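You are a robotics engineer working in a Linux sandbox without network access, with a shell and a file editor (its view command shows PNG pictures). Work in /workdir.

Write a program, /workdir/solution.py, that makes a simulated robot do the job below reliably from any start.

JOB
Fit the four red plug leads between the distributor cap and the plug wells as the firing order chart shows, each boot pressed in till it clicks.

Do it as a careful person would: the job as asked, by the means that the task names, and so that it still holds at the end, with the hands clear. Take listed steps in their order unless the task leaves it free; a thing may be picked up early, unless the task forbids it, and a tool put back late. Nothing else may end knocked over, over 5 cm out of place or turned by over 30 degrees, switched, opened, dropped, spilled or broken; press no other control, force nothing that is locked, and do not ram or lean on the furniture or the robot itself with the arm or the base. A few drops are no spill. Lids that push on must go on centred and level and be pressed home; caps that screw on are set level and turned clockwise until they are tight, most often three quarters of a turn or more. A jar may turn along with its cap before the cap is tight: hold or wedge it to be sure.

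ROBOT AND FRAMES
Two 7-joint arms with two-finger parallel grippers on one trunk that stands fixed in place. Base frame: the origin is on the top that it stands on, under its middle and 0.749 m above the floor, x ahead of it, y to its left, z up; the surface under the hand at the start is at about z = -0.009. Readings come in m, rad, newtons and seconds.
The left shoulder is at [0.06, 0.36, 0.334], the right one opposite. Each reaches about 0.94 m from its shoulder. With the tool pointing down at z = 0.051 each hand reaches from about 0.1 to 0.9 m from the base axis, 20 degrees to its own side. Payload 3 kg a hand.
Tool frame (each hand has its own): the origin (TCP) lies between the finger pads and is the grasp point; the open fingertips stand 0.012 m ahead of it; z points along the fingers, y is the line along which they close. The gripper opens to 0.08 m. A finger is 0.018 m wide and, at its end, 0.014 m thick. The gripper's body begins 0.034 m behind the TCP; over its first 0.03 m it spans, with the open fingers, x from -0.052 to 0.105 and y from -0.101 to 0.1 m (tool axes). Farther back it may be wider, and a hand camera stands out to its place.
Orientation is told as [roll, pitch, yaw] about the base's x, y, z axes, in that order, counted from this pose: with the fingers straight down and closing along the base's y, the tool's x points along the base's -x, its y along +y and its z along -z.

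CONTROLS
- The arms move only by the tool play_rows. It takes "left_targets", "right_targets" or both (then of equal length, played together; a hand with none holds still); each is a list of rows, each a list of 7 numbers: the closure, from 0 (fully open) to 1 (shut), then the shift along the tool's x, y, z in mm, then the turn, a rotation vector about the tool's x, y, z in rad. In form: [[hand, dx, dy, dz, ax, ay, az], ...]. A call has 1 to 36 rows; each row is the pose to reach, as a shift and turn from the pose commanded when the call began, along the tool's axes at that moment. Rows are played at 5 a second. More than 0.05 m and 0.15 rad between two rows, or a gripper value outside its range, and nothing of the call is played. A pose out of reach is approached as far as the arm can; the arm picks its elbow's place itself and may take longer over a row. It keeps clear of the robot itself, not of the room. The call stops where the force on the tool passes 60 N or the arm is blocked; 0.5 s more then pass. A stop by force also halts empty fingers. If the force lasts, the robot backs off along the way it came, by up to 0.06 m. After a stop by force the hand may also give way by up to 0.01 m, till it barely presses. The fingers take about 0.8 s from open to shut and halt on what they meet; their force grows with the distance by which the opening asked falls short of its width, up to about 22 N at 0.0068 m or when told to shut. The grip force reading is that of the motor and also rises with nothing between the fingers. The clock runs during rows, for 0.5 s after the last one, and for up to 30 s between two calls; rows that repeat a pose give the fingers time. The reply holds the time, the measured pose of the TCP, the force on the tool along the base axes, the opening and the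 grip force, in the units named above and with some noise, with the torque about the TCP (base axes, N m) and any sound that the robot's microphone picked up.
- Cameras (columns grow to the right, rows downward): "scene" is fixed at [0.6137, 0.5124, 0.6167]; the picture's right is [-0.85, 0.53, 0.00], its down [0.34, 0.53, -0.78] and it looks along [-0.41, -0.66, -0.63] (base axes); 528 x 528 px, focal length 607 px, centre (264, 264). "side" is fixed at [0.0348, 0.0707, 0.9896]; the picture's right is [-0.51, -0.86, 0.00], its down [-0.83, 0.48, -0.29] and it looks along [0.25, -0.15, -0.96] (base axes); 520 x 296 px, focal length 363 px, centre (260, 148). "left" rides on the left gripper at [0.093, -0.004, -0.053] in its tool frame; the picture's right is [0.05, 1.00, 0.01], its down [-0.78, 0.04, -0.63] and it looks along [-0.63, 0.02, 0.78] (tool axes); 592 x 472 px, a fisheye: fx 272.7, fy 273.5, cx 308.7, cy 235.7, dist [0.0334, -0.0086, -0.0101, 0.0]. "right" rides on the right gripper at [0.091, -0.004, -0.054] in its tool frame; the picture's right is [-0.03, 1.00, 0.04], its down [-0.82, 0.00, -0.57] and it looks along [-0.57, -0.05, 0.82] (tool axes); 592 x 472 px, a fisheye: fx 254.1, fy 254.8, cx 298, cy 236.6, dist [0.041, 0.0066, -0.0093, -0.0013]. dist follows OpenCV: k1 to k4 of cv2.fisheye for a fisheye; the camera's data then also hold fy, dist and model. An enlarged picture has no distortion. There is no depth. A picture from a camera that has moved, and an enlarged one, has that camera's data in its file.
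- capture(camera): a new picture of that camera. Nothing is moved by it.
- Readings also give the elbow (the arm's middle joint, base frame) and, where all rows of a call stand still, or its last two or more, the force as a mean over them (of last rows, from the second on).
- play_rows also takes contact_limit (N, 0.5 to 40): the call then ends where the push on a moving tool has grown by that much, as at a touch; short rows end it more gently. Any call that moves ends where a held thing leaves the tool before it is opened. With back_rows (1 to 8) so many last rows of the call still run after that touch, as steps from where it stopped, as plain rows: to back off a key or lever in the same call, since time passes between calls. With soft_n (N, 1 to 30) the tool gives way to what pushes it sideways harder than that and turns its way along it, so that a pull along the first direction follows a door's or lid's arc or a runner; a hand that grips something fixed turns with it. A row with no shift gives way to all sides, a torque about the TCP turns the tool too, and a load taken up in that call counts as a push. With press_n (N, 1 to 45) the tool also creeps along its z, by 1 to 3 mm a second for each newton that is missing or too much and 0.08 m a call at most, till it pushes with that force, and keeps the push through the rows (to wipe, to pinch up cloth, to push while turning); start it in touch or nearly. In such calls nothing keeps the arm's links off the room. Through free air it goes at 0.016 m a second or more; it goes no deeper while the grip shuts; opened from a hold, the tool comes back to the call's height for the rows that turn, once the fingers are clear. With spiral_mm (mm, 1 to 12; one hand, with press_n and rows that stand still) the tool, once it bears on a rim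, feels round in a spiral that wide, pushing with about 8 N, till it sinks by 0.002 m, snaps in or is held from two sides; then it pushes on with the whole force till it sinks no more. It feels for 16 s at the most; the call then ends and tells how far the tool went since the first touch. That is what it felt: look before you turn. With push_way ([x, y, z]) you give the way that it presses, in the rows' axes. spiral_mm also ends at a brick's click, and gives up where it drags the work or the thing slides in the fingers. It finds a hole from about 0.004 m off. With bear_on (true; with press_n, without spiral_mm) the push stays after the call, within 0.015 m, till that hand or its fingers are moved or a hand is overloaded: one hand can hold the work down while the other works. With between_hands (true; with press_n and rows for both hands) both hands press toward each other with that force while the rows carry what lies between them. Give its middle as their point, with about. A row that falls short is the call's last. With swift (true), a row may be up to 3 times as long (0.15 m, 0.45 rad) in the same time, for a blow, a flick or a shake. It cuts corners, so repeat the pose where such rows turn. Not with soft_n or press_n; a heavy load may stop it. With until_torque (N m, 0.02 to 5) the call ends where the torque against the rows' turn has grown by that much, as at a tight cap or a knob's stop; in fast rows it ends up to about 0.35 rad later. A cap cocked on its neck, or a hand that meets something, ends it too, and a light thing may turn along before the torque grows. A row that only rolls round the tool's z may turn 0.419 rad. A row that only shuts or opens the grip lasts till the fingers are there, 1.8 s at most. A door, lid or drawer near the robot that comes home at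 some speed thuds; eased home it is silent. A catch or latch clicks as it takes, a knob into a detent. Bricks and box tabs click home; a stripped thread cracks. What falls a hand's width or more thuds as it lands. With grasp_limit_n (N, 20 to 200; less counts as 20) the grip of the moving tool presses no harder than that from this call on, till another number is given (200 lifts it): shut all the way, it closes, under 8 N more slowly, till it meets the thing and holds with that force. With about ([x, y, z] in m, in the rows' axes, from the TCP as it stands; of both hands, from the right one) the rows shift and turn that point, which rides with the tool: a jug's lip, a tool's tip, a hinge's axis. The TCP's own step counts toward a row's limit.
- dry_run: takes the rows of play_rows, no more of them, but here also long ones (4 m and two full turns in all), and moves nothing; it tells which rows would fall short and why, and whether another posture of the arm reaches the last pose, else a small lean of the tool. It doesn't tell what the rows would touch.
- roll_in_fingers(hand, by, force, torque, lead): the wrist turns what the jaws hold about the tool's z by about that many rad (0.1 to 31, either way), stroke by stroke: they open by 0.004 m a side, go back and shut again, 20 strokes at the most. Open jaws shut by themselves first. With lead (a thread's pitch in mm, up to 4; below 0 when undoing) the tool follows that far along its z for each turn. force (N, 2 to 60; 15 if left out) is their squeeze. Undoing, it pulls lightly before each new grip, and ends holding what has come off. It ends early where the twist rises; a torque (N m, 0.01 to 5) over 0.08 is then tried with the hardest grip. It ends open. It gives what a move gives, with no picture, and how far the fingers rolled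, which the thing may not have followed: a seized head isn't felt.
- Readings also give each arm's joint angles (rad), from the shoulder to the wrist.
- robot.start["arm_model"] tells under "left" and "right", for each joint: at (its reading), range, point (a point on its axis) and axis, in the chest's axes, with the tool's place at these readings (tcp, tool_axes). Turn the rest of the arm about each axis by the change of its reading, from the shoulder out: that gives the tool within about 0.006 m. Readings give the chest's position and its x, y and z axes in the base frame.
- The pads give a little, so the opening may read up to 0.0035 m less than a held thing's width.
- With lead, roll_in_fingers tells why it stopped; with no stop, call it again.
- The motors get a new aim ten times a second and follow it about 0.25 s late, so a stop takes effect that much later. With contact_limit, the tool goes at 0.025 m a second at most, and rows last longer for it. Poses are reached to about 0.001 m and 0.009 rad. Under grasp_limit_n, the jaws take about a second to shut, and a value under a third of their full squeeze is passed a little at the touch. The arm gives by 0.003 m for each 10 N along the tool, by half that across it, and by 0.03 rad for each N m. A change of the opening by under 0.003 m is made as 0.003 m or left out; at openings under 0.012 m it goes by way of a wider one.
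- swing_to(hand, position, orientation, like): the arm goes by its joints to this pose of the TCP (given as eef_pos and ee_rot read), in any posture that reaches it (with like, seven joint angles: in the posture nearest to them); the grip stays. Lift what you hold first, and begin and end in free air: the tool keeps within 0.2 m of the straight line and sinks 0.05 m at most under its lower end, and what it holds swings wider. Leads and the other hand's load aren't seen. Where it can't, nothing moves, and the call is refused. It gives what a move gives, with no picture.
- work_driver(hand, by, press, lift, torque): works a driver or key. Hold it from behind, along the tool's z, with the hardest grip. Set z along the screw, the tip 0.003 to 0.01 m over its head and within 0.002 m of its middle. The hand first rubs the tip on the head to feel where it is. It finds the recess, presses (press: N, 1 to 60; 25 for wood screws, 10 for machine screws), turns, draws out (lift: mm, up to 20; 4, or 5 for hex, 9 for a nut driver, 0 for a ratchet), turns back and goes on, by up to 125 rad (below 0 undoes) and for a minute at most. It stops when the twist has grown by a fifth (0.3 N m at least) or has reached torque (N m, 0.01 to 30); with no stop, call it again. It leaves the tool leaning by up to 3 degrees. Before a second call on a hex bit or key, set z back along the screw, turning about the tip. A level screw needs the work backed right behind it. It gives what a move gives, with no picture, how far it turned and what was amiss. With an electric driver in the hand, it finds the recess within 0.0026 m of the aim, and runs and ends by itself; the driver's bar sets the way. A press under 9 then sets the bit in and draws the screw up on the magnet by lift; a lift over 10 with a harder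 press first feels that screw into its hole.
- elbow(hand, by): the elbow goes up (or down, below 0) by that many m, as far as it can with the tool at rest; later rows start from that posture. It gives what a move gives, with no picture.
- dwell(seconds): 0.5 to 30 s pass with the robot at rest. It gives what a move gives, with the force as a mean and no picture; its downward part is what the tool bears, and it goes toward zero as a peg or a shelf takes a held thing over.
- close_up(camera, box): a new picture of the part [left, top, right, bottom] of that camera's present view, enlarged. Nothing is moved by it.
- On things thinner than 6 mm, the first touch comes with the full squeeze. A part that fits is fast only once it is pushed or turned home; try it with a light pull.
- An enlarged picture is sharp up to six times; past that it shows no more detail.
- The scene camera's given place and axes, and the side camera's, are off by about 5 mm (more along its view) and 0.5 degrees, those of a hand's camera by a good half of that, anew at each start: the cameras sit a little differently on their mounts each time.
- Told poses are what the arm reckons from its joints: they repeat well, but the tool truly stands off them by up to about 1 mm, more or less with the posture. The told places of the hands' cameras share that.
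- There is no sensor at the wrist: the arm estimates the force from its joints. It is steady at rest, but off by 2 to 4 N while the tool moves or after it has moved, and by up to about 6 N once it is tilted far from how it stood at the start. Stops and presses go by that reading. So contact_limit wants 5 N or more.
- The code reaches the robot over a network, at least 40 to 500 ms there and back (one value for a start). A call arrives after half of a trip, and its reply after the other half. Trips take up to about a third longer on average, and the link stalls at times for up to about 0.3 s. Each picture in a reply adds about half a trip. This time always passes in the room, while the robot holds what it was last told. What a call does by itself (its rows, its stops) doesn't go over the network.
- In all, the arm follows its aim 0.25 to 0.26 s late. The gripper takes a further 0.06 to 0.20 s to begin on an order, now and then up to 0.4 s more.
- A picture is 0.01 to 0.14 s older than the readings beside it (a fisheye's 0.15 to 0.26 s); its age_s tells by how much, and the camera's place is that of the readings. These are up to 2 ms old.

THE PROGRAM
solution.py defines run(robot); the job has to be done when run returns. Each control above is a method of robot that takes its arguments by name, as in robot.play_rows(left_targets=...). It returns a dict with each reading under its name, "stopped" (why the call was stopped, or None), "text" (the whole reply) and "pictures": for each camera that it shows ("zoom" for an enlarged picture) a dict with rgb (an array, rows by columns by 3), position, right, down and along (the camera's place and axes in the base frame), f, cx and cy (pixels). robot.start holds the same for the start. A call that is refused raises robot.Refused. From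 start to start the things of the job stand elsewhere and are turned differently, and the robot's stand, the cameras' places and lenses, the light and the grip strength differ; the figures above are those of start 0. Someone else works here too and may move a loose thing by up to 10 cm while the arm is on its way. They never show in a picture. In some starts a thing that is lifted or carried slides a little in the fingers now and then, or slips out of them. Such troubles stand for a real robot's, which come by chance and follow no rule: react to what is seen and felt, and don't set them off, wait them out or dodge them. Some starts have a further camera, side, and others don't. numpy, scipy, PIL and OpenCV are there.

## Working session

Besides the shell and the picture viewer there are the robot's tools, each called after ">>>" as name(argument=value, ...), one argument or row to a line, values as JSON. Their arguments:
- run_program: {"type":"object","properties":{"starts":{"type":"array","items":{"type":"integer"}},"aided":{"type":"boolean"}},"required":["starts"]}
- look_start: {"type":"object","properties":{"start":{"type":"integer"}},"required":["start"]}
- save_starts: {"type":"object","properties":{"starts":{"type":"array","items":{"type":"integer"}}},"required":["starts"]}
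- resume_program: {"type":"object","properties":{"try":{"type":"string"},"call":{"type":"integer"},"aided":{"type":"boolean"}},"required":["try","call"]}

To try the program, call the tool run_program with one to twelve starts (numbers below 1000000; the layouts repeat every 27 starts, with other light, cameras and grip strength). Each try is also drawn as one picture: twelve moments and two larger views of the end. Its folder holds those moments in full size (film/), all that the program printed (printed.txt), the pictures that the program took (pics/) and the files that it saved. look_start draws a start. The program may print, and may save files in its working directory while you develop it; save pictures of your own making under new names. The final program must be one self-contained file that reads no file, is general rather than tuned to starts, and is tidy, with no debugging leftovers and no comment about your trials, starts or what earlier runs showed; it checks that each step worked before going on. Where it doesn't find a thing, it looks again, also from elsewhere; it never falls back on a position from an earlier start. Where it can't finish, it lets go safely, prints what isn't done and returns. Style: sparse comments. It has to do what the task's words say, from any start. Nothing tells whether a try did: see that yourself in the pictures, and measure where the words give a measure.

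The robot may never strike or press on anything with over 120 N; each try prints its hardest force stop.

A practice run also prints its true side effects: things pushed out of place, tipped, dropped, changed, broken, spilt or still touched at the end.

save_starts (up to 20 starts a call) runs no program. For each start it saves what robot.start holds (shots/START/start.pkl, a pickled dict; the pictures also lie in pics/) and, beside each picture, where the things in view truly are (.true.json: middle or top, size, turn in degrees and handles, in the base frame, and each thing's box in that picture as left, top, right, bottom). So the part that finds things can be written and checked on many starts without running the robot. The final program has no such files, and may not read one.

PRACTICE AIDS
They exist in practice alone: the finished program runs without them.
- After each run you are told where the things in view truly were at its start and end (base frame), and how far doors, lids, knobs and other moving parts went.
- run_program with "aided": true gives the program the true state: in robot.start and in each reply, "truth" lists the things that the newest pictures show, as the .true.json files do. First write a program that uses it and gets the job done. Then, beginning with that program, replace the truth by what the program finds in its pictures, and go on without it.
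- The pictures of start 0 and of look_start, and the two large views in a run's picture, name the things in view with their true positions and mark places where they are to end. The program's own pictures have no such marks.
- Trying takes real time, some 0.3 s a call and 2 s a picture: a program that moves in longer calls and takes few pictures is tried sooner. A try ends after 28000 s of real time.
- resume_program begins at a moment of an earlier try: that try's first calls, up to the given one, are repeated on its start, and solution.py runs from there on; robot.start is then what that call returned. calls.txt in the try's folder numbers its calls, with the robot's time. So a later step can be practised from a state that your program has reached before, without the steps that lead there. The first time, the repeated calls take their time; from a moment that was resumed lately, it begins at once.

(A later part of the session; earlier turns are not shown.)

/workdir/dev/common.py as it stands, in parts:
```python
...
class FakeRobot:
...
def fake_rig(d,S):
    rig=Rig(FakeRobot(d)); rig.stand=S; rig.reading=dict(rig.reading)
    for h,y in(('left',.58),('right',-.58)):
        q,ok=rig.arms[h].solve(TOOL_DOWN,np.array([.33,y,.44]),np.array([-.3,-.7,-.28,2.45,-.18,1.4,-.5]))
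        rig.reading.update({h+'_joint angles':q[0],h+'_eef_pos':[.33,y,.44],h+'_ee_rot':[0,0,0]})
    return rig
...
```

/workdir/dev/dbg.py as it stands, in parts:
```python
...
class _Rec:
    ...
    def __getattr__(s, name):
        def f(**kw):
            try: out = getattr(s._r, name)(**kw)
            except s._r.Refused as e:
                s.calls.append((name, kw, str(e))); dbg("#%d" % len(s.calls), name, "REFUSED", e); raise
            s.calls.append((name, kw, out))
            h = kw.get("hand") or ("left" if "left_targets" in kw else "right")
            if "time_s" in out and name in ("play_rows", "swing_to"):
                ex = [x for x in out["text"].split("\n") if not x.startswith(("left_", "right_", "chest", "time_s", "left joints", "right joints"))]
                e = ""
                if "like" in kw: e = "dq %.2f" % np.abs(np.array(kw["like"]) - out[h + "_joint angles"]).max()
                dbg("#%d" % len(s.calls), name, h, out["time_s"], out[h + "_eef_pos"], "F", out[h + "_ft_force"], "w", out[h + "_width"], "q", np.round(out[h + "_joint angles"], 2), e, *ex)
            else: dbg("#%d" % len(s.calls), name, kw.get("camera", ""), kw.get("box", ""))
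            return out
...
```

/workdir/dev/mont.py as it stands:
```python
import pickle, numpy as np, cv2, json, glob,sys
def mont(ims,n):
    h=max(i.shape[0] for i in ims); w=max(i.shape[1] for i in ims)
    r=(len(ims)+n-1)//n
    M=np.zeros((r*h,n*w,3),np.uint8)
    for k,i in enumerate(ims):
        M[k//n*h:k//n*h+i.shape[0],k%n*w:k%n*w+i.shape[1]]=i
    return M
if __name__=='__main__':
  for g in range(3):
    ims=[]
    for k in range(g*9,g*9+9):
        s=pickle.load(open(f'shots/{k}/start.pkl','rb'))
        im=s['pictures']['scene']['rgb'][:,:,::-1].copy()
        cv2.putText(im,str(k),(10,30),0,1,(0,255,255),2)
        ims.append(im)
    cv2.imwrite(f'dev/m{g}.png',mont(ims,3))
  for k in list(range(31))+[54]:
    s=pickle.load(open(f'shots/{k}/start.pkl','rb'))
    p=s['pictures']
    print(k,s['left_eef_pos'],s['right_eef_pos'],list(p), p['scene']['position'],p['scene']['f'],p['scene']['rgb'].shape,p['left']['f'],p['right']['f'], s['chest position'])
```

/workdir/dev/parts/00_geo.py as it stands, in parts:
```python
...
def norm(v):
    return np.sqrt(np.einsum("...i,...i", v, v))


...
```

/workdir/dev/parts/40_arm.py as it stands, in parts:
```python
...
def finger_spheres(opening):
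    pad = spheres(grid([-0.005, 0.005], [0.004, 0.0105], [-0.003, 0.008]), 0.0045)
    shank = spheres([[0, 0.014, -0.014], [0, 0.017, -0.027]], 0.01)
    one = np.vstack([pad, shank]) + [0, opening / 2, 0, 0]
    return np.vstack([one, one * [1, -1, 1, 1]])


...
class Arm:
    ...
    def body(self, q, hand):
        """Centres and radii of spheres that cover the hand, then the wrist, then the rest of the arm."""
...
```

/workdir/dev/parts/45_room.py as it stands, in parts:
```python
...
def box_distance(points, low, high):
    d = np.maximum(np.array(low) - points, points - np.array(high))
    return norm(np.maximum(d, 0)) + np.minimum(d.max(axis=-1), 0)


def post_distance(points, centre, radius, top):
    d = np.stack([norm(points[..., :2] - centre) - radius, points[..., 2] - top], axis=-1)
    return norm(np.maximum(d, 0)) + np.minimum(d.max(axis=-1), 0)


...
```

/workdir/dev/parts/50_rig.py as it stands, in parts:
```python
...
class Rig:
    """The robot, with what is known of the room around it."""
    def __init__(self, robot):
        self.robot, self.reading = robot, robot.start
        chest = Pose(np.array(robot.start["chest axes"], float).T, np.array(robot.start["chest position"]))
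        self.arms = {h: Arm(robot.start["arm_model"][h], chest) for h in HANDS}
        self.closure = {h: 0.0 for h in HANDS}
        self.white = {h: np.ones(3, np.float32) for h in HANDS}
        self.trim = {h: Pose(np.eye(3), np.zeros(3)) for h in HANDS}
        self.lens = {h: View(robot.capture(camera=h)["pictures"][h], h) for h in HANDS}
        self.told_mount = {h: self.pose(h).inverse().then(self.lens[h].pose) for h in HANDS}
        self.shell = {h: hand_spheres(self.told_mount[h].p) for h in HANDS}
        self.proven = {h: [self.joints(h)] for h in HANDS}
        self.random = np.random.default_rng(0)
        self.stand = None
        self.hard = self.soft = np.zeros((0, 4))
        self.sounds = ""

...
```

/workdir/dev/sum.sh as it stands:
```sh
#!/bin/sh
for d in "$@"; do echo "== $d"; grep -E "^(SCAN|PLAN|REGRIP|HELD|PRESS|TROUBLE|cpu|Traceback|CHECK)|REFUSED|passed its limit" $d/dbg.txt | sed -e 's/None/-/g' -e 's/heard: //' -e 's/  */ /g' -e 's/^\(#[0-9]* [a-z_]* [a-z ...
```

```bash
cd /workdir; for s in 0 3 21 22 16; do dev/sum.sh runs/012_start$s | grep -v -E "^(CHECK|SCAN)" | cut -c1-130 | awk '{if ($0!=p) print; p=$0}' | head -48; done
```

```text
== runs/012_start0
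PLAN 0 h5 short [-0.186 0.206 0.009] [ 0.15 0.99 -0.01] l c2.1 g0.2 sl50 ro0 sk0 az-12 #48
HELD 1 0.27 tip [-1.2 3.1 -0. ] tilt [-0.7 3. ]
HELD 2 0.47 tip [0.2 1.7 0.3] tilt [ 0.9 -0.6]
PRESS snap [-0. -0.8 1.2]
PLAN 1 h2 long [-0.108 -0.145 0.037] [-0.36 -0.61 -0.71] r c9.4 g1.2 sl50 ro11 sk-15 az70 #94
HELD 1 0.31 tip [ 0.3 -1. -0.8] tilt [ 0.2 -0.7]
#110 swing_to REFUSED it found no way there; nothing moved
HELD 2 0.55 tip [0.1 0.8 2. ] tilt [ 0.2 -0.7]
PRESS snap [-0.1 0. -0.3]
PLAN 2 h6 short [-0.057 0.315 0.008] [0.52 0.85 0.04] l c2.4 g0.2 sl50 ro0 sk0 az-6 #144
HELD 1 0.34 tip [-1.5 3.1 0.9] tilt [-1.2 4.9]
HELD 2 0.55 tip [0. 0.5 1.8] tilt [ 0.6 -1.3]
PRESS snap [-0.1 -0.5 1.1]
TROUBLE no way to take the next boot
PLAN 4 h- long [-0.14 -0.101 0.011] [-0.49 -0.87 -0.05] l c5.4 g2.6 sl70 ro2 sk-50 az-153 #208
TROUBLE the fingers did not close on the lead
TROUBLE no way to take the next boot
PLAN 11 h- long [-0.141 -0.105 0.011] [-0.47 -0.88 -0.01] l c5.3 g2.6 sl70 ro0 sk-50 az-156 #346
TROUBLE the fingers did not close on the lead
PLAN 12 h- long [-0.141 -0.109 0.012] [-0.43 -0.9 -0.02] r c7.1 g4.1 sl69 ro17 sk66 az-65 #376
TROUBLE no way to take the next boot
PLAN 14 h- long [-0.197 -0.077 0.018] [-0.34 -0.93 0.12] l c6.9 g4.0 sl110 ro0 sk67 az17 #431
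PLAN 15 h3 long [-0.223 -0.068 0.022] [-0.78 -0.62 0.09] l c5.5 g2.7 sl50 ro6 sk-15 az-12 #468
HELD 1 0.46 tip [-0.5 0.7 0.6] tilt [-0.3 -0.3]
HELD 2 0.51 tip [-0.4 1.3 0.7] tilt [-0.2 -0.2]
PRESS snap [-1. -0.4 -0.2]
PLAN 16 h4 short [-0.238 0.299 0.007] [0.05 1. 0.05] r c2.3 g0.4 sl64 ro0 sk0 az-57 #514
HELD 1 0.27 tip [-1.3 0.6 -0.4] tilt [-1.3 1. ]
HELD 2 0.44 tip [0.1 1.6 0. ] tilt [0.2 3.3]
PRESS snap [0.4 0.1 1.7]
PLAN 17 h0 long [-0.062 -0.181 0.036] [-0.23 -0.72 -0.66] l c7.2 g1.8 sl50 ro-11 sk0 az-22 #561
TROUBLE the fingers did not close on the lead
cpu 265.644093929
== runs/012_start3
PLAN 0 h5 short [-0.064 0.327 0.006] [-0.01 1. 0.08] l c5.2 g1.0 sl50 ro1 sk15 az45 #47
HELD 1 0.31 tip [0.5 3. 2.8] tilt [0.9 3.9]
HELD 2 0.45 tip [-0.7 0.2 2.8] tilt [-1.3 3.7]
HELD 2 0.38 tip [-0.1 -0.2 -0.2] tilt [-0.2 -0.5]
PRESS snap [-1. -0.8 1.1]
PLAN 1 h2 long [-0.215 0.099 0.04 ] [-0.02 -0.67 -0.75] r c2.3 g0.4 sl57 ro28 sk0 az45 #96
HELD 1 0.54 tip [-0.1 -1.7 -0.3] tilt [ 0.4 -2.1]
HELD 2 0.52 tip [-0.2 -0.1 -1.2] tilt [ 0.5 -1.9]
PRESS snap [ 0.2 -0.1 -0.1]
STOP #125 swing_to left 85N
TROUBLE a move was stopped (left hand): the force on the tool passed its limit at 85 N (the readings are from after the stop)
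STOP #126 swing_to left 69N
TROUBLE a move was stopped (left hand): the force on the tool passed its limit at 69 N (the readings are from after the stop)
STOP #127 swing_to left 72N
TROUBLE a move was stopped (left hand): the force on the tool passed its limit at 72 N (the readings are from after the stop)
STOP #128 swing_to left 74N
TROUBLE a move was stopped (left hand): the force on the tool passed its limit at 74 N (the readings are from after the stop)
STOP #129 swing_to left 73N
TROUBLE a move was stopped (left hand): the force on the tool passed its limit at 73 N (the readings are from after the stop)
STOP #130 swing_to left 73N
TROUBLE a move was stopped (left hand): the force on the tool passed its limit at 73 N (the readings are from after the stop)
STOP #131 swing_to left 90N
TROUBLE a move was stopped (left hand): the force on the tool passed its limit at 90 N (the readings are from after the stop)
STOP #132 swing_to left 90N
TROUBLE a move was stopped (left hand): the force on the tool passed its limit at 90 N (the readings are from after the stop)
STOP #133 swing_to left 74N
TROUBLE a move was stopped (left hand): the force on the tool passed its limit at 74 N (the readings are from after the stop)
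STOP #134 swing_to left 73N
TROUBLE a move was stopped (left hand): the force on the tool passed its limit at 73 N (the readings are from after the stop)
STOP #135 swing_to left 93N
TROUBLE a move was stopped (left hand): the force on the tool passed its limit at 93 N (the readings are from after the stop)
STOP #136 swing_to left 94N
TROUBLE a move was stopped (left hand): the force on the tool passed its limit at 94 N (the readings are from after the stop)
STOP #137 swing_to left 83N
TROUBLE a move was stopped (left hand): the force on the tool passed its limit at 83 N (the readings are from after the stop)
STOP #138 swing_to left 84N
TROUBLE a move was stopped (left hand): the force on the tool passed its limit at 84 N (the readings are from after the stop)
PLAN 16 h6 short [-0.16 0.188 0.007] [-0.23 0.97 0.03] r c3.8 g1.0 sl64 ro0 sk-15 az22 #156
HELD 1 0.25 tip [-2. -0. -0.3] tilt [-1.8 0.3]
HELD 2 0.36 tip [-0.3 1.1 0.3] tilt [0.1 1.6]
PRESS snap [ 0.5 -0.4 1.4]
TROUBLE no way to take the next boot
cpu 101.199100694
== runs/012_start21
PLAN 0 h5 short [-0.076 0.318 0.01 ] [ 0.08 1. -0.02] l c2.3 g0.0 sl50 ro0 sk0 az-57 #48
HELD 1 0.24 tip [-1.1 -0.4 0.6] tilt [-1. -2.3]
HELD 2 0.43 tip [ 0.1 -0.3 -0.4] tilt [ 0.2 -6.1]
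HELD 2 0.32 tip [-0.1 -0.1 -0.4] tilt [ 0.2 -0.2]
PRESS snap [-0.4 -0.6 2.3]
PLAN 1 h2 long [-0.053 -0.142 0.044] [-0.5 -0.45 -0.74] l c3.7 g1.3 sl64 ro-28 sk0 az-12 #97
HELD 1 0.35 tip [-0.8 1.6 -2.2] tilt [-0.6 2.5]
REGRIP -2.2
HELD 1 0.38 tip [-0.7 1.9 0.4] tilt [-0.4 4.7]
HELD 2 0.41 tip [-0.4 0.6 1.2] tilt [0.3 3.9]
HELD 2 0.47 tip [ 0.7 0.2 -0.5] tilt [-0. 0.8]
PRESS snap [-1.5 0.7 0.9]
PLAN 2 h6 short [-0.142 0.12 0.009] [-0.08 1. 0.01] r c5.3 g1.7 sl50 ro8 sk-15 az45 #153
HELD 1 0.19 tip [-2.7 2.6 2.3] tilt [-2.4 2.5]
HELD 2 0.54 tip [-1.7 3.7 1.7] tilt [-4. 2.2]
HELD 2 0.56 tip [ 0. -0.1 -0.5] tilt [ 0.3 -0.1]
PRESS snap [-0.7 0.4 2.3]
PLAN 3 h3 long [-0.179 0.044 0.041] [-0.08 -0.7 -0.71] l c3.5 g0.3 sl64 ro20 sk0 az-12 #203
HELD 1 0.51 tip [ 0.8 -0.8 -0. ] tilt [0.8 0.6]
HELD 2 0.51 tip [-0.4 -1.5 0.5] tilt [-0.1 0.8]
PRESS snap [-1.3 0.4 1. ]
PLAN 4 h4 short [-0.186 0.258 0.009] [0.08 1. 0. ] r c4.5 g0.9 sl50 ro0 sk-15 az45 #253
#257 swing_to REFUSED it found no way there; nothing moved
#259 swing_to REFUSED it found no way there; nothing moved
#261 swing_to REFUSED it found no way there; nothing moved
TROUBLE a pose was out of reach
PLAN 5 h4 short [-0.186 0.258 0.009] [0.09 1. 0. ] r c4.6 g0.9 sl50 ro0 sk-15 az57 #283
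#287 swing_to REFUSED it found no way there; nothing moved
#289 swing_to REFUSED it found no way there; nothing moved
#291 swing_to REFUSED it found no way there; nothing moved
TROUBLE a pose was out of reach
PLAN 6 h4 short [-0.186 0.258 0.01 ] [0.05 1. 0.03] l c4.6 g0.0 sl57 ro0 sk0 az-70 #310
HELD 1 0.27 tip [-1. 0.4 1.6] tilt [-0.3 -0.2]
#323 swing_to REFUSED it found no way there; nothing moved
#324 swing_to REFUSED it found no way there; nothing moved
HELD 2 0.43 tip [ 0.1 2.8 -0.2] tilt [ 0.1 -2.5]
PRESS snap [ 1.3 -0.2 2.2]
PLAN 7 h0 long [-0.142 -0.131 0.046] [-0.3 -0.53 -0.79] l c2.5 g0.3 sl64 ro-18 sk0 az6 #361
HELD 1 0.53 tip [ 0.2 1. -0.8] tilt [0. 0.8]
HELD 2 0.60 tip [-0.3 1.3 -0.6] tilt [-0.1 1.1]
PRESS snap [-1. -0.3 0.6]
PLAN 8 h7 short [-0.205 0.115 0.01 ] [0.22 0.98 0. ] r c4.5 g1.9 sl50 ro-7 sk-28 az22 #409
#414 swing_to REFUSED it found no way there; nothing moved
#416 swing_to REFUSED it found no way there; nothing moved
#418 swing_to REFUSED it found no way there; nothing moved
TROUBLE a pose was out of reach
STOP #422 swing_to right 97N
== runs/012_start22
PLAN 0 h5 short [-0.175 0.309 0.007] [-0.43 0.9 0.01] r c5.2 g0.4 sl57 ro0 sk0 az17 #48
HELD 1 0.27 tip [-1.5 0.4 0. ] tilt [-1.7 0.2]
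HELD 2 0.43 tip [ 0.3 -1. 0.3] tilt [ 0.4 -0.5]
PRESS snap [-0.6 -0.4 0.5]
TROUBLE no way to take the next boot
PLAN 2 h2 long [-0.143 -0.1 0.04 ] [-0.08 -0.61 -0.79] l c1.4 g0.0 sl50 ro0 sk0 az45 #107
HELD 1 0.47 tip [ 0.8 -3.6 -1.5] tilt [ 1.1 -0.4]
HELD 2 0.46 tip [-0.4 -4.6 -1. ] tilt [-0.1 -0.6]
PRESS snap [-0.8 -0.5 0.8]
PLAN 3 h- short [-0.109 0.304 0.006] [-0.56 0.83 -0.02] r c8.5 g3.1 sl71 ro0 sk4 az92 #152
PLAN 4 h6 short [-0.097 0.27 0.008] [-0.55 0.83 0.01] r c3.3 g0.8 sl64 ro0 sk15 az12 #191
TROUBLE no free way for the right arm
PLAN 5 h6 short [-0.098 0.271 0.006] [-0.55 0.84 0.03] r c3.3 g0.7 sl64 ro0 sk0 az12 #211
TROUBLE no free way for the right arm
PLAN 6 h6 short [-0.098 0.271 0.006] [-0.54 0.84 0.04] r c3.1 g0.6 sl64 ro0 sk0 az12 #231
TROUBLE no free way for the right arm
PLAN 7 h6 short [-0.097 0.271 0.007] [-0.55 0.84 0.01] r c4.2 g0.9 sl64 ro0 sk0 az12 #251
#256 swing_to REFUSED it found no way there; nothing moved
#258 swing_to REFUSED it found no way there; nothing moved
#260 swing_to REFUSED it found no way there; nothing moved
TROUBLE a pose was out of reach
PLAN 8 h6 short [-0.097 0.271 0.007] [-0.55 0.84 0.02] r c3.8 g0.9 sl57 ro0 sk-15 az17 #283
TROUBLE no free way for the right arm
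PLAN 9 h6 short [-0.098 0.271 0.007] [-0.55 0.84 0.02] r c3.1 g0.7 sl64 ro0 sk0 az12 #303
TROUBLE a pose was out of reach
PLAN 10 h6 short [-0.098 0.271 0.008] [-0.55 0.83 0.01] r c3.2 g0.8 sl64 ro0 sk15 az12 #331
STOP #336 swing_to right 75N
TROUBLE a move was stopped (right hand): the force on the tool passed its limit at 75 N (the readings are from after the stop)
STOP #337 swing_to right 68N
TROUBLE a move was stopped (right hand): the force on the tool passed its limit at 68 N (the readings are from after the stop)
STOP #338 swing_to right 64N
TROUBLE a move was stopped (right hand): the force on the tool passed its limit at 64 N (the readings are from after the stop)
STOP #339 swing_to right 72N
TROUBLE a move was stopped (right hand): the force on the tool passed its limit at 72 N (the readings are from after the stop)
STOP #340 swing_to right 68N
TROUBLE a move was stopped (right hand): the force on the tool passed its limit at 68 N (the readings are from after the stop)
STOP #341 swing_to right 68N
TROUBLE a move was stopped (right hand): the force on the tool passed its limit at 68 N (the readings are from after the stop)
STOP #342 swing_to right 63N
TROUBLE a move was stopped (right hand): the force on the tool passed its limit at 63 N (the readings are from after the stop)
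STOP #343 swing_to right 65N
TROUBLE a move was stopped (right hand): the force on the tool passed its limit at 65 N (the readings are from after the stop)
STOP #344 swing_to right 67N
cpu 199.341910794
== runs/012_start16
PLAN 0 h5 short [-0.094 0.316 0.01 ] [0.58 0.81 0.06] l c2.2 g0.1 sl50 ro0 sk0 az-6 #48
HELD 1 0.25 tip [-1.8 -0.7 -0.2] tilt [-1.7 -3.1]
HELD 2 0.49 tip [ 0.3 1.4 -0.5] tilt [ 1.4 -0. ]
PRESS snap [-0.5 -0.4 1.6]
PLAN 1 h2 long [-0.206 -0.033 0.043] [-0.79 0.21 -0.57] l c2.1 g0.0 sl50 ro0 sk0 az-17 #95
HELD 1 0.51 tip [0.3 1.5 1.4] tilt [0.5 1.3]
HELD 2 0.50 tip [0. 1.1 1.1] tilt [0.6 0.2]
PRESS snap [ 0.6 -0.9 0.1]
PLAN 2 h6 short [-0.178 0.202 0.008] [0.16 0.99 0.03] l c2.2 g0.2 sl50 ro0 sk0 az-6 #142
HELD 1 0.26 tip [-1.7 3.1 0.2] tilt [-1.4 3.8]
HELD 2 0.47 tip [-0.4 0.4 0.3] tilt [0.7 1.2]
PRESS snap [-0.5 -0.7 1.2]
PLAN 3 h3 long [-0.14 -0.163 0.039] [-0.59 -0.52 -0.62] l c3.7 g0.5 sl50 ro9 sk-15 az-6 #189
HELD 1 0.53 tip [-2. -1.1 2. ] tilt [-1.9 -1.8]
HELD 2 0.53 tip [-1.6 -2. 2. ] tilt [-1.2 -2.9]
PRESS snap [ 0. -0.8 -0.3]
PLAN 4 h4 short [-0.245 0.277 0.009] [ 0.21 0.98 -0. ] r c2.3 g0.1 sl57 ro0 sk0 az-70 #234
HELD 1 0.26 tip [-0.3 -0.3 0.9] tilt [ 0. -1.6]
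HELD 2 0.43 tip [ 1.1 -1.3 0.4] tilt [ 0.9 -0.9]
PRESS snap [-1.4 0.1 1.7]
PLAN 5 h0 long [-0.209 -0.102 0.041] [-0.63 -0.42 -0.65] l c3.1 g0.3 sl64 ro-22 sk0 az-22 #280
HELD 1 0.53 tip [0.6 1.2 0.5] tilt [ 1. -0.5]
HELD 2 0.51 tip [-0.1 1.8 0.6] tilt [ 0.2 -0.1]
PRESS snap [ 0.4 -0.2 0.5]
PLAN 6 h- short [-0.123 0.199 0.009] [0.18 0.98 0.09] r c0.8 g0.8 sl110 ro0 sk0 az-91 #327
PLAN 7 h7 short [-0.139 0.273 0.01 ] [0.24 0.97 0.08] l c2.3 g0.1 sl50 ro0 sk0 az-6 #365
HELD 1 0.25 tip [-1.7 3.9 0.4] tilt [-1.3 3.7]
TROUBLE the lead was lost while lifting it
PLAN 8 h7 short [-0.139 0.274 0.01 ] [0.21 0.97 0.1 ] l c2.4 g0.2 sl50 ro0 sk0 az-6 #398
HELD 1 0.25 tip [-1.4 4.6 0.1] tilt [-0.9 4.9]
HELD 2 0.29 tip [0. 2.7 0.4] tilt [0.9 2.6]
PRESS snap [-0.4 -0.3 1.2]
PLAN 9 h1 long [-0.148 -0.169 0.042] [-0.55 -0.48 -0.68] l c3.8 g0.4 sl64 ro-31 sk0 az-17 #446
HELD 1 0.58 tip [ 1.7 0.5 -0.4] tilt [ 1.8 -0.6]
HELD 2 0.48 tip [ 0.7 0.4 -0.1] tilt [1.2 0.2]
PRESS snap [-1. -0.9 0.5]
cpu 234.55393347900002
```

```bash
cd /workdir; f(){ grep -E "^#($2) " runs/012_start$1/dbg.txt | sed 's/  */ /g' | cut -c1-$3; }; f 3 "11[5-9]|12[0-7]|13[89]" 230; echo; f 21 "25[4-9]|26[0-3]|41[0-9]|42[0-3]" 330; echo; f 22 "25[4-9]|26[0-2]|30[6-9]|33[3-7]" 330
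```

```text
#115 close_up left [55, 67, 196, 208]
#116 close_up right [139, 144, 408, 413]
#117 play_rows right 200.8 [0.4155, -0.0992, 0.1234] F [-2.8, 2.1, 0.3] w 0.0201 q [ 0.39 0.09 0.13 2.72 2.48 0.75 -2.92] 
#118 play_rows right 207.5 [0.4161, -0.0991, 0.0851] F [-1.6, 3.8, 4.4] w 0.0201 q [ 0.38 0.24 0.11 2.69 2.51 0.86 -3.02] the right tool went since the first touch: [0.0003, 0.0002, -0.0211] heard: snap stopped in row 11 (right ha
#119 close_up left [133, 143, 223, 233]
#120 close_up right [184, 232, 356, 403]
#121 play_rows right 210.7 [0.4161, -0.0991, 0.0851] F [-2.2, 3.0, 3.5] w 0.0292 q [ 0.38 0.24 0.11 2.69 2.51 0.85 -3.02] 
#122 play_rows right 213.8 [0.4033, -0.1242, 0.1055] F [-1.3, 1.5, 1.5] w 0.0292 q [ 0.36 0.12 0.09 2.78 2.44 0.85 -2.98] 
#123 play_rows right 215.6 [0.4034, -0.1241, 0.1054] F [-1.3, 1.4, 1.5] w 0.0602 q [ 0.36 0.12 0.09 2.78 2.44 0.85 -2.98] 
#124 play_rows right 219.3 [0.3909, -0.1681, 0.1441] F [-1.2, 3.2, 1.3] w 0.0602 q [ 0.3 -0.1 0.04 2.91 2.26 0.81 -2.84] 
#125 swing_to left 221.7 [0.2801, 0.0147, 0.1378] F [27.8, 5.5, -1.9] w 0.0207 q [ 0.33 -0.02 0.56 2.75 1.85 0.64 -0.02] dq 0.42 stops so far: 1, the hardest at 85 N stopped (left hand): the force on the tool passed its limit at 8
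#126 swing_to left 223.7 [0.295, 0.0026, 0.2] F [18.8, 6.6, -11.9] w 0.018 q [ 0.54 -0.2 0.35 2.73 1.51 0.63 0.14] dq 0.92 stops so far: 2, the hardest at 85 N stopped (left hand): the force on the tool passed its limit at 69 N (t
#127 swing_to left 225.5 [0.3114, 0.005, 0.2284] F [20.7, -1.7, -20.4] w 0.0184 q [ 0.49 -0.25 0.35 2.71 1.36 0.7 0.12] dq 1.14 stops so far: 3, the hardest at 85 N stopped (left hand): the force on the tool passed its limit at 72
#138 swing_to left 242.6 [0.3325, 0.0224, 0.2705] F [-2.0, -0.3, -1.6] w 0.0184 q [ 0.44 -0.38 0.36 2.7 1.04 0.68 -0.02] dq 0.87 stops so far: 14, the hardest at 94 N stopped (left hand): the force on the tool passed its limit at 
#139 swing_to left 245.0 [0.2503, 0.2331, 0.3997] F [0.0, -0.8, 0.4] w 0.0184 q [ 0.21 -1.15 0.19 2.74 0.27 1.55 0.25] dq 0.01 stops so far: 14, the hardest at 94 N

#254 swing_to left 503.4 [0.3296, 0.5795, 0.4399] F [1.2, -2.8, -0.9] w 0.0599 q [-0.37 -0.7 -0.24 2.42 -0.15 1.41 -0.53] dq 0.01
#255 play_rows right 504.9 [0.5593, 0.0109, 0.3654] F [0.9, 2.5, -0.1] w 0.035 q [0.4 0.78 0.17 0.86 0.35 2.14 0.7 ] 
#256 swing_to right 508.9 [0.6704, 0.2682, 0.4331] F [-2.8, -0.6, -3.2] w 0.035 q [ 0.66 0.94 0.57 0.73 -1.2 1.06 -1.18] dq 0.03
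#257 swing_to REFUSED it found no way there; nothing moved
#258 swing_to right 511.1 [0.5276, 0.3833, 0.2157] F [0.6, -1.1, -1.1] w 0.035 q [ 0.64 1.13 0.76 1.02 -1.52 0.79 -1.64] dq 0.02
#259 swing_to REFUSED it found no way there; nothing moved
#260 swing_to right 512.9 [0.4109, 0.4157, 0.1313] F [-0.2, 0.2, -0.1] w 0.035 q [ 0.67 1.2 0.78 1.17 -1.61 0.62 -1.87] dq 0.06
#261 swing_to REFUSED it found no way there; nothing moved
#262 play_rows right 516.1 [0.2766, 0.4236, 0.0725] F [0.3, 0.5, 0.8] w 0.035 q [ 0.71 1.24 0.78 1.31 -1.7 0.43 -2.08] 
#263 close_up right [197, 252, 352, 408]
#410 swing_to left 854.3 [0.3299, 0.5796, 0.4403] F [1.6, -3.0, -0.5] w 0.06 q [-0.69 -0.67 0. 2.42 0. 1.4 -0.69] dq 0.02
#411 play_rows right 856.6 [0.5403, 0.0196, 0.3654] F [1.2, 1.2, -0.5] w 0.042 q [0.41 0.67 0.19 1.04 0.32 2.04 0.7 ] 
#412 swing_to right 861.0 [0.5718, 0.1296, 0.3223] F [0.4, 1.5, -1.2] w 0.042 q [ 0.55 0.65 0.31 1.16 -0.15 1.48 -0.11] dq 0.02
#413 swing_to right 863.2 [0.5168, 0.2972, 0.3626] F [0.1, 0.4, -0.8] w 0.042 q [ 0.67 0.63 0.47 1.28 -0.64 0.92 -0.9 ] dq 0.01
#414 swing_to REFUSED it found no way there; nothing moved
#415 swing_to right 865.6 [0.4344, 0.306, 0.1955] F [-1.8, -0.2, 1.1] w 0.042 q [ 0.61 0.74 0.59 1.6 -1.28 0.71 -1.08] dq 0.03
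#416 swing_to REFUSED it found no way there; nothing moved
#417 swing_to right 867.5 [0.3537, 0.2999, 0.1262] F [1.5, -0.7, 0.0] w 0.0422 q [ 0.59 0.79 0.65 1.75 -1.6 0.6 -1.16] dq 0.03
#418 swing_to REFUSED it found no way there; nothing moved
#419 play_rows right 870.7 [0.2641, 0.2783, 0.0776] F [25.2, 6.1, 9.3] w 0.0433 q [ 0.63 0.8 0.61 1.88 -1.9 0.4 -1.24] 
#420 close_up right [185, 260, 334, 409]
#421 play_rows right 872.8 [0.2639, 0.2782, 0.0773] F [24.9, 6.0, 8.9] w 0.0433 q [ 0.63 0.8 0.61 1.88 -1.9 0.4 -1.24] right hand out of reach, approached as far as the arm can: row 1 (row 1: the arm would meet the robot's body; short by 0.011 m and 0.0 rad)
#422 swing_to right 876.4 [0.3463, 0.1425, 0.1399] F [17.0, 41.1, -7.3] w 0.0428 q [ 0.62 0.43 0.56 2.12 -1.1 0.86 -0.52] dq 0.47 stops so far: 1, the hardest at 97 N stopped (right hand): the force on the tool passed its limit at 97 N (the readings are from after the stop); the commanded pose is now the measured one
#423 swing_to right 878.5 [0.351, 0.1488, 0.1551] F [9.8, 30.2, -8.6] w 0.0424 q [ 0.67 0.42 0.51 2.06 -0.93 0.91 -0.58] dq 1.83 stops so far: 2, the hardest at 97 N stopped (right hand): the force on the tool passed its limit at 80 N (the readings are from after the stop); the commanded pose is now the measured one

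#254 swing_to right 461.4 [0.6011, 0.0232, 0.3375] F [0.0, 0.0, 0.9] w 0.029 q [ 0.12 0.48 0.73 1.52 -0.64 1.39 -0.97] dq 0.01
#255 swing_to right 463.8 [0.3857, 0.2832, 0.4211] F [-0.3, -1.0, 0.7] w 0.029 q [ 0.02 0.51 1.25 1.79 -0.92 0.61 -2.05] dq 0.02
#256 swing_to REFUSED it found no way there; nothing moved
#257 swing_to right 465.9 [0.2999, 0.2643, 0.1989] F [-0.6, -1.0, 1.4] w 0.029 q [ 0.08 0.91 1.2 1.97 -1.26 0.63 -2.55] dq 0.03
#258 swing_to REFUSED it found no way there; nothing moved
#259 swing_to right 467.6 [0.2155, 0.2444, 0.116] F [-0.5, -1.3, -0.3] w 0.029 q [ 0.11 1.1 1.18 2.06 -1.43 0.62 -2.79] dq 0.04
#260 swing_to REFUSED it found no way there; nothing moved
#261 play_rows right 470.4 [0.1166, 0.2178, 0.0659] F [-1.2, -0.5, 0.5] w 0.029 q [ 0.19 1.2 1.11 2.14 -1.54 0.53 -3.04] 
#262 close_up right [216, 222, 387, 393]
#306 swing_to right 552.2 [0.2414, 0.3154, 0.5566] F [-0.5, -0.4, 1.1] w 0.029 q [ 0.54 0.69 1.09 0.96 0.04 1.53 -0.95] dq 0.03
#307 swing_to right 555.4 [0.3908, 0.1787, 0.3105] F [-1.2, 0.3, 1.8] w 0.029 q [-0.22 0.74 1.55 2.08 -1.58 1.15 -2.09] dq 0.07
#308 swing_to right 557.8 [0.1148, 0.2183, 0.0651] F [-1.3, -0.1, 0.0] w 0.029 q [ 0.15 1.28 1.16 2.14 -1.6 0.61 -3.02] dq 0.06
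#309 close_up right [218, 225, 390, 396]
#333 play_rows right 608.5 [0.5526, -0.1083, 0.3591] F [-2.7, -0.3, 0.3] w 0.0341 q [0.23 0.48 0.17 1.34 0.24 2.01 0.4 ] 
#334 swing_to right 617.1 [0.3428, 0.1497, 0.5248] F [-0.5, -1.2, 1.8] w 0.0341 q [-0.04 -0.07 1.12 1.66 -0.09 1.34 -2.09] dq 0.03
#335 swing_to right 619.0 [0.3395, 0.0383, 0.2249] F [-2.0, -0.8, 1.0] w 0.0341 q [-0.46 0.4 1.42 2.24 -0.28 1.07 -2.54] dq 0.02
#336 swing_to right 620.9 [0.2201, -0.0233, 0.167] F [29.8, 5.6, -11.3] w 0.0383 q [-0.78 0.81 1.61 2.66 -0.5 0.87 -2.95] dq 0.15 stops so far: 1, the hardest at 75 N stopped (right hand): the force on the tool passed its limit at 75 N (the readings are from after the stop); the commanded pose is now the measured one
#337 swing_to right 623.3 [0.2278, -0.0354, 0.1389] F [13.3, 20.5, -2.3] w 0.0425 q [-0.66 0.7 1.49 2.61 -0.42 0.9 -2.71] dq 0.93 stops so far: 2, the hardest at 75 N stopped (right hand): the force on the tool passed its limit at 68 N (the readings are from after the stop); the commanded pose is now the measured one
```

```bash
cd /workdir; ls runs/012_start21/film runs/012_start3/film; cat dev/mm.py; cat dev/c15.py
```

```text
runs/012_start21/film:
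00_0s.png
01_24s.png
02_59s.png
03_102s.png
04_131s.png
05_195s.png
06_244s.png
07_363s.png
08_463s.png
09_578s.png
10_813s.png
11_893s.png

runs/012_start3/film:
00_0s.png
01_16s.png
02_41s.png
03_58s.png
04_84s.png
05_112s.png
06_136s.png
07_182s.png
08_219s.png
09_259s.png
10_333s.png
11_389s.png
import sys,cv2,os
sys.path.insert(0,'/workdir/dev')
from mont import mont
out,n=sys.argv[1],int(sys.argv[2]); sc=float(os.environ.get('SC',1))
ims=[]
for f in sys.argv[3:]:
    i=cv2.imread(f)
    if sc!=1: i=cv2.resize(i,None,fx=sc,fy=sc,interpolation=cv2.INTER_AREA)
    cv2.putText(i,os.path.basename(f)[:-4],(5,15),0,.5,(0,255,255),1); ims.append(i)
cv2.imwrite(out,mont(ims,n))
exec(open('/workdir/dev/common.py').read())
np.set_printoptions(precision=2)
def why(rig,h,pose):
    arm=rig.arms[h]; seeds=rig.random.uniform(arm.low,arm.high,(400,7)); q,ok=arm.solve(pose.R,pose.p,seeds); q=q[ok]
    if not len(q): return 'unreachable'
    g=rig.arm_gap(h,q); k=g.argmax(); c,r=arm.body(q[k],rig.shell[h]); c=c[0]; sh=[a.points[0] for a in rig.arms.values()]
    parts=dict(rob=robot_distance(c,sh)-r,st=stand_distance(c,rig.stand)-r,bd=backdrop_distance(c,rig.stand)-r,hard=sphere_gap(c,rig.hard)-r,tab=c[:,2]-rig.stand.table-r-.03*(r>.03))
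    n=min(parts,key=lambda n:parts[n].min()); j=parts[n].argmin()
    return '%d reach, %d free, best %.0f mm (%s %d %s) %s'%(len(q),(g>0).sum(),g[k]*1000,n,j-len(r),c[j],q[k])
if __name__=='__main__':
  d='runs/011_start3'; o=scan_of(d,13); rig=fake_rig(d,o['stand']); B=bench_of(o); lead=[l for l in B.leads if not l.long.seated][0]; rig.hard,rig.soft=B.obstacles(lead)
  b=lead.long
  for sl in (50,64):
    g=grasp_at(b,b.at(b.kind.plug+.0205),b.way,b.kind.radius,np.radians(sl),0,0,rig.stand.table)
    for h in HANDS:
        for c,s in seat_options(rig,h,g.held,1):
            hd=rig.stand.pose.R.T@heading_of(s); print(sl,h,'%.1f az%.0f'%(c,np.degrees(np.arctan2(hd[1],hd[0]))),why(rig,h,s),'|',why(rig,h,waiting_pose(s,b.kind))[:50])
  o=scan_of(d,10); B=bench_of(o); lead=[l for l in B.leads if not l.long.seated][0]; rig.hard,rig.soft=B.obstacles(lead)
  wp=working_postures
  def working_postures(rig,h,a,b):
    r=wp(rig,h,a,b); print(h,len(r),b.p,b.R[:,2],end='; '); return r
  cp=carry_path
  def carry_path(*a):
    r=cp(*a); print('C',r is not None,end=' '); return r
  _p=print; print=lambda *a,**k:None; pl=resting_places(rig,lead,lead.short,7); print=_p
  plan_shifting(rig,'left',lead,lead.short,pl)
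```

```bash
cd /workdir; python3 -c "
import cv2; print(cv2.imread('runs/012_start3/film/08_219s.png').shape)"; ls runs/012_start22/film | tail -3; SC=0.9 python3 dev/mm.py dev/v.png 2 runs/012_start3/film/08_219s.png runs/012_start21/film/11_893s.png runs/012_start22/film/11_*.png runs/012_start0/film/05_*.png
```

```text
(400, 640, 3)
09_426s.png
10_547s.png
11_644s.png
```

View /workdir/dev/v.png

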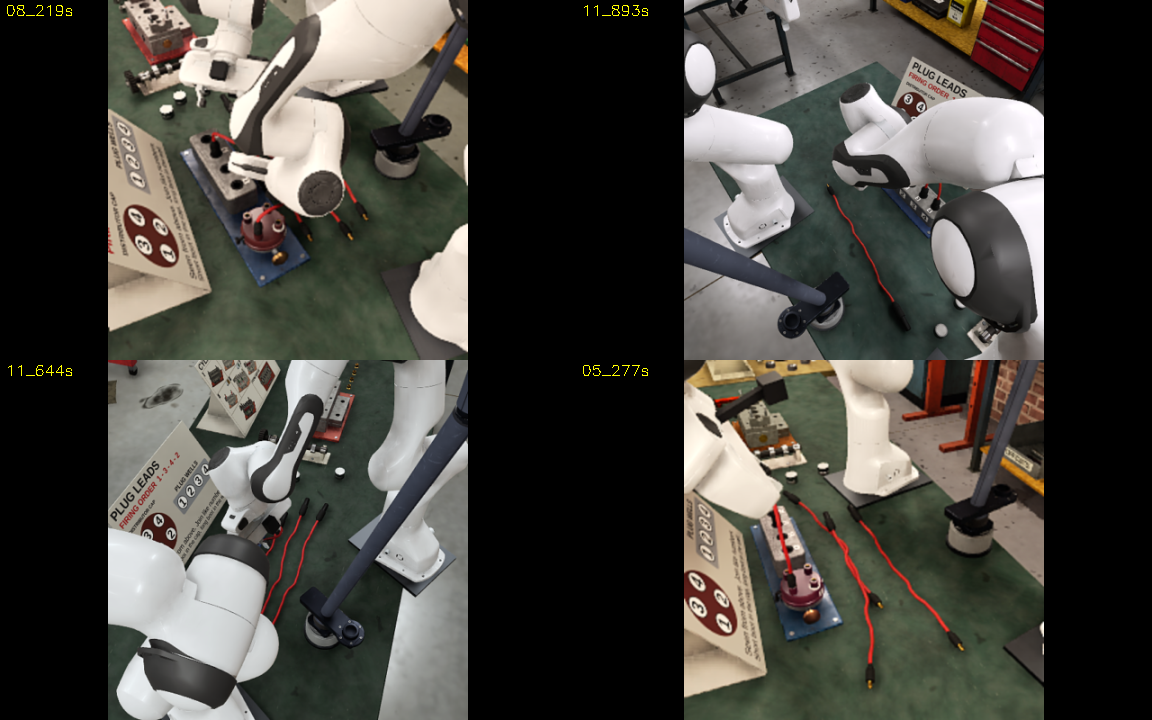

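```bash
cd /workdir; cat > dev/c17.py <<'EOF'
exec(open('/workdir/dev/common.py').read())
np.set_printoptions(precision=3)
def parts(rig,h,q):
    arm=rig.arms[h]; c,r=arm.body(q,np.vstack([finger_spheres(.03),rig.shell[h]])); c=c[0]; d={}
    d['trunkbox']=box_distance(c,[-0.125,-0.04,-1],[0.083,0.04,0.116]); d['pole']=post_distance(c,[0,0],0.035,2)
    for hh,a in rig.arms.items():
        x,y,z=s=a.points[0]; t='own' if hh==h else 'oth'
        d[t+'col']=post_distance(c,[x,y],.075,z); d[t+'sh']=norm(c-s)-.138; d[t+'box']=box_distance(c,[x-.16,y-.097,-1],[x+.078,y+.097,.06])
    for k in ('ownsh','owncol'): d[k][-1]=9
    return ' '.join('%s %.0f(%d)'%(k,(v-r).min()*1000,(v-r).argmin()-len(r)) for k,v in d.items() if (v-r).min()<.05)
for d in sys.argv[1:]:
    rig=Rig(FakeRobot(d)); print(d); last=None
    for k,(n,kw,o) in enumerate(rig.robot.calls,1):
        h=kw.get('hand') or ('left' if 'left_targets' in kw else 'right')
        if isinstance(o,str): s='REFUSED %s %s '%(h,np.array(kw['position']))+parts(rig,h,np.array(kw['like']))
        elif n in('play_rows','swing_to'):
            s=parts(rig,h,np.array(o[h+'_joint angles']))
            if 'out of reach' in o['text']: s='OOR %s '%np.array(o[h+'_eef_pos'])+s+o['text'].split('can:')[1][:110].replace('\n',' ')
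            elif s and min(int(x.split('(')[0]) for x in s.split()[1::2])<30: s='ok '+h+' '+s
            else: continue
        else: continue
        if s[:22]!=(last or '')[:22]: print(' ',k,s)
        last=s
EOF
python3 dev/c17.py runs/012_start21 runs/012_start22 runs/012_start0 runs/012_start16 runs/011_start3 runs/011_start21 runs/011_start9
```

```text
runs/012_start21
  40 ok left ownsh 29(-21)
  52 ok left ownsh 12(-8)
  58 ok left ownsh 13(-8)
  89 ok left ownsh 25(-21)
  136 ok left ownsh 26(-21)
  236 ok left ownsh 28(-21)
  257 REFUSED right [0.275 0.424 0.071] othcol 20(-16) othsh 7(-12) othbox 44(-65)
  262 ok right othcol 22(-16) othsh 9(-12) othbox 47(-65)
  264 OOR [0.277 0.424 0.072] othcol 22(-16) othsh 9(-12) othbox 47(-65) row 1 (row 1: the arm would meet the robot's body; short by 0.01 m and 0.0 rad) right joints allow a turn abo
  275 ok left ownsh 28(-21)
  287 REFUSED right [0.275 0.424 0.071] othcol 19(-16) othsh 6(-12) othbox 44(-65)
  292 OOR [0.278 0.425 0.073] othcol 21(-16) othsh 5(-12) othbox 48(-65) row 11 (row 11: the arm would meet the robot's body; short by 0.004 m and 0.017 rad) right joints allow a tur
  293 ok right pole 28(-7)
  323 REFUSED left [0.424 0.353 0.21 ] ownsh 36(-11)
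  324 REFUSED left [0.431 0.366 0.164] 
  353 ok left ownsh 25(-21)
  366 ok left pole 49(-12) ownsh 17(-8)
  372 ok left pole 48(-12) ownsh 17(-8)
  373 ok left ownsh 22(-8)
  374 ok left ownsh 28(-8)
  375 ok left ownsh 26(-8)
  376 ok left ownsh 17(-8)
  377 ok left ownsh 14(-8)
  387 ok left ownsh 24(-8)
  389 ok left ownsh 19(-8)
  414 REFUSED right [0.25  0.278 0.075] othcol 26(-39) othsh 39(-16)
  421 OOR [0.264 0.278 0.077] othcol 37(-38) othsh 45(-16) row 1 (row 1: the arm would meet the robot's body; short by 0.011 m and 0.0 rad) right joints allow a turn ab
runs/012_start22
  53 ok right trunkbox 34(-65) pole 24(-38)
  54 ok right pole 38(-12) othcol 29(-21) othsh 35(-11) othbox 28(-78)
  56 ok right trunkbox 46(-14) pole 33(-12) othcol 35(-21) othbox 23(-40)
  57 ok right trunkbox 38(-14) pole 35(-12) othcol 33(-21) othbox 20(-40)
  60 ok right pole 38(-12) othcol 30(-21) othsh 48(-21) othbox 28(-78)
  61 ok right pole 26(-12) othsh 39(-11)
  62 ok right trunkbox 38(-39) pole 17(-12) othsh 29(-27)
  63 ok right pole 10(-12) othsh 26(-40)
  64 ok right pole 15(-12) othsh 40(-27)
  65 ok right pole 23(-12)
  77 ok right ownsh 24(-21)
  156 ok right pole 30(-10) othsh 25(-24)
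  157 ok right othcol 42(-25) othsh 40(-13) othbox 26(-72)
  158 ok right trunkbox 39(-10) othcol 42(-25) othbox 23(-62)
  159 ok right trunkbox 25(-10) othcol 43(-25) othbox 16(-25)
  161 ok right othcol 43(-25) othsh 41(-13) othbox 27(-72)
  243 ok left ownsh 29(-21)
  256 REFUSED right [0.116 0.218 0.066] othcol 9(-21) othsh 40(-21) othbox 19(-78)
  261 ok right othcol 10(-21) othsh 41(-21) othbox 20(-78)
  263 OOR [0.117 0.218 0.066] othcol 10(-21) othsh 39(-21) othbox 20(-78) row 1 (row 1: the arm would meet the robot's body; short by 0.01 m and 0.0 rad) right joints allow a turn abo
  308 ok right othcol 9(-21) othsh 40(-21) othbox 19(-78)
  310 OOR [0.115 0.218 0.065] othcol 9(-21) othsh 40(-21) othbox 19(-78) row 1 (row 1: the arm would meet the robot's body; short by 0.01 m and 0.0 rad) right joints allow a turn abo
runs/012_start0
  110 REFUSED right [ 0.396 -0.258  0.191] ownsh 36(-11)
  484 ok left othsh 23(-12)
  485 ok left othsh 11(-12)
  489 ok left othsh 25(-12)
  494 ok left othsh 22(-12)
  565 ok left othsh 19(-12)
  567 ok left othsh 28(-12)
  571 ok left othsh 27(-12)
  573 ok left othsh 23(-10)
runs/012_start16
  51 ok left ownsh 14(-8)
  103 ok left trunkbox 29(-21)
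  193 ok left othsh 16(-10)
  195 ok left othsh 25(-10)
  199 ok left othsh 16(-10)
  202 ok left othsh 22(-12)
  203 ok left othsh 13(-12)
  204 ok left othsh 12(-12)
  205 ok left othsh 23(-12)
  216 ok left othsh 25(-12)
  241 ok right othbox 22(-52)
  242 ok right othbox 21(-52)
  285 ok left trunkbox 35(-26) pole 17(-12)
  287 ok left trunkbox 25(-17) pole 27(-12)
  288 ok left trunkbox 19(-17) pole 34(-12)
  289 ok left trunkbox 18(-17) pole 34(-12)
  291 ok left trunkbox 35(-26) pole 16(-12)
  292 ok left pole 21(-12)
  293 ok left pole 29(-12)
  347 ok right othsh 27(-10)
  412 ok left ownsh 24(-8)
  413 ok left ownsh 15(-8)
  414 ok left ownsh 22(-8)
  425 ok left ownsh 15(-8)
  450 ok left pole 35(-12) othsh 26(-38)
  453 ok left othbox 29(-21)
  454 ok left othbox 12(-21)
  455 ok left othbox 11(-21)
runs/011_start3
  51 ok right othsh 28(-16)
  54 ok right othcol 33(-52) othbox 10(-65)
  55 ok right othcol 32(-52) othbox 6(-52)
  56 ok right othcol 33(-52) othbox 7(-52)
  148 ok left pole 22(-2)
  177 ok right othcol 36(-21) othsh 27(-21) othbox 41(-68)
  226 ok right pole 22(-3)
  275 ok right pole 25(-3)
  346 ok left trunkbox 21(-21) pole 38(-10)
  347 ok left trunkbox 16(-21) pole 47(-10)
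  348 ok left trunkbox 15(-21)
  349 ok left trunkbox 16(-21)
  350 ok left trunkbox 22(-21) pole 39(-10)
  352 ok left trunkbox 28(-52)
  353 ok left trunkbox 25(-52)
  392 ok right pole 29(-12)
  404 ok right pole 16(-12)
  430 ok right ownsh 9(-8)
  454 ok right ownsh 23(-78)
  455 ok right ownsh 6(-8)
  457 ok right ownsh 15(-8)
  458 ok right ownsh 24(-8)
  460 ok right ownsh 7(-8)
  461 REFUSED right [ 0.332 -0.08   0.15 ] ownsh 2(-8)
  462 ok right ownsh 4(-8)
  463 REFUSED right [ 0.332 -0.08   0.15 ] ownsh 2(-8)
  464 ok right ownsh 3(-8)
  465 REFUSED right [ 0.332 -0.08   0.15 ] ownsh 2(-8)
  466 ok right ownsh 2(-8)
  467 ok right ownsh 8(-8)
  468 ok right ownsh 25(-8)
  482 ok right ownsh 27(-8)
  483 ok right pole 37(-17) ownsh 18(-8)
  484 ok right ownsh 13(-8)
  532 ok right pole 21(-10) othsh 46(-12)
  533 ok right trunkbox 39(-53) pole 15(-8) othsh 22(-12)
  534 ok right trunkbox 13(-53) pole 23(-8) othsh 11(-12)
  535 ok right trunkbox 9(-27) pole 29(-8) othsh 32(-12)
  537 ok right trunkbox 9(-53) pole 25(-8) othcol 50(-12) othsh 5(-12)
  538 ok right trunkbox 30(-53) pole 14(-8) othsh -5(-12)
  565 ok right trunkbox 28(-16)
runs/011_start21
  40 ok left ownsh 19(-21)
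  52 ok left ownsh 12(-8)
  58 ok left ownsh 1(-8)
  84 ok left ownsh 29(-21)
  120 ok left ownsh 15(-8)
  121 ok left ownsh 19(-21)
  142 REFUSED right [0.275 0.428 0.072] othcol 21(-16) othsh 3(-12) othbox 45(-65)
  147 ok right othcol 22(-16) othsh 2(-12) othbox 48(-65)
  149 OOR [0.275 0.429 0.073] othcol 20(-16) othsh 1(-12) othbox 45(-65) row 1 (row 1: the arm would meet the robot's body; short by 0.01 m and 0.0 rad) right joints allow a turn abo
  173 ok right othcol 21(-16) othsh 5(-12) othbox 44(-65)
  175 ok right othcol 24(-16) othsh 23(-12) othbox 30(-65)
  176 ok right othcol 23(-16) othsh 33(-12) othbox 23(-39)
  178 ok right othcol 22(-16) othsh 6(-12) othbox 45(-65)
  219 ok right othsh 25(-38)
  226 ok right othsh 27(-12)
  243 ok left ownsh 17(-21)
  309 ok right othsh -3(-12) othbox 36(-82)
  310 ok right othsh 4(-12) othbox 18(-55)
  311 ok right othsh 10(-12) othbox 14(-55)
  313 ok right othsh -1(-12) othbox 36(-82)
  314 ok right othcol 35(-53) othsh -0(-12)
  315 REFUSED right [0.236 0.293 0.09 ] othcol 21(-53) othsh 5(-12)
  316 REFUSED right [0.227 0.283 0.087] othcol 27(-53) othsh 2(-12)
  317 ok right othcol 30(-53) othsh -0(-12)
  318 REFUSED right [0.227 0.283 0.087] othcol 27(-53) othsh 2(-12)
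  319 OOR [0.225 0.28  0.087] othcol 28(-53) othsh 0(-12) row 4 (row 4: the arm would meet the robot's body; short by 0.004 m and 0.017 rad) right joints allow a turn 
  320 ok right othcol 28(-53) othsh 0(-12)
  321 ok right othcol 47(-53) othsh 14(-17)
  322 ok right othsh 7(-17)
  366 ok left ownsh 11(-21)
  393 ok left ownsh 27(-21)
  446 ok left ownsh 18(-21)
  492 ok left ownsh 17(-21)
  538 ok right trunkbox 25(-21)
  539 ok right trunkbox 21(-21)
  540 ok right trunkbox 23(-21)
  582 ok right othcol 37(-52) othsh 7(-10) othbox 33(-65)
  584 ok right othcol 40(-52) othsh 23(-10) othbox 14(-52)
  585 ok right othcol 39(-52) othsh 32(-10) othbox 11(-52)
  587 ok right othcol 41(-52) othsh 0(-10) othbox 34(-65)
  590 ok right othsh 26(-12)
  602 ok right othcol 38(-52) othsh 10(-10) othbox 34(-65)
  603 ok right othcol 39(-52) othsh 22(-10) othbox 10(-52)
  605 ok right othcol 48(-52) othsh 17(-10) othbox 16(-65)
  606 ok right othsh 17(-10)
runs/011_start9
  177 ok right ownsh 29(-8)
  191 ok right ownsh 14(-8)
  263 ok right ownsh 23(-8)
  288 ok right ownsh 22(-8)
  319 ok right ownsh 21(-8)
  320 ok right ownsh 11(-8)
  349 ok left ownsh 26(-21)
  363 ok right othbox 20(-53)
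  364 ok right othbox 19(-53)
  389 ok right pole 26(-3) othcol 49(-52) othsh 9(-10) othbox 45(-65)
  391 ok right pole 24(-3) othcol 47(-52) othsh 17(-10) othbox 15(-65)
  392 ok right pole 25(-3) othcol 47(-52) othsh 27(-10) othbox 7(-52)
  394 ok right pole 29(-3) othcol 50(-52) othsh 9(-10) othbox 45(-65)
  395 ok right othsh 19(-10)
  437 ok right othsh 21(-10)
  438 ok right pole 25(-3) othcol 49(-52) othsh 7(-10) othbox 44(-65)
  439 ok right pole 24(-3) othcol 46(-52) othsh 23(-10) othbox 4(-52)
  441 ok right pole 32(-3) othsh 26(-10) othbox 33(-65)
  464 ok right othsh 17(-10) othbox 49(-52)
  466 ok right othsh 26(-10) othbox 31(-52)
  469 ok right othsh 17(-10) othbox 48(-52)
  557 ok right othsh 20(-12)
  558 ok right othsh 26(-12) othbox 32(-23)
  559 ok right othsh 34(-12) othbox 29(-23)
  561 ok right othsh 18(-12)
  669 ok right othcol 39(-52) othsh 13(-38)
```

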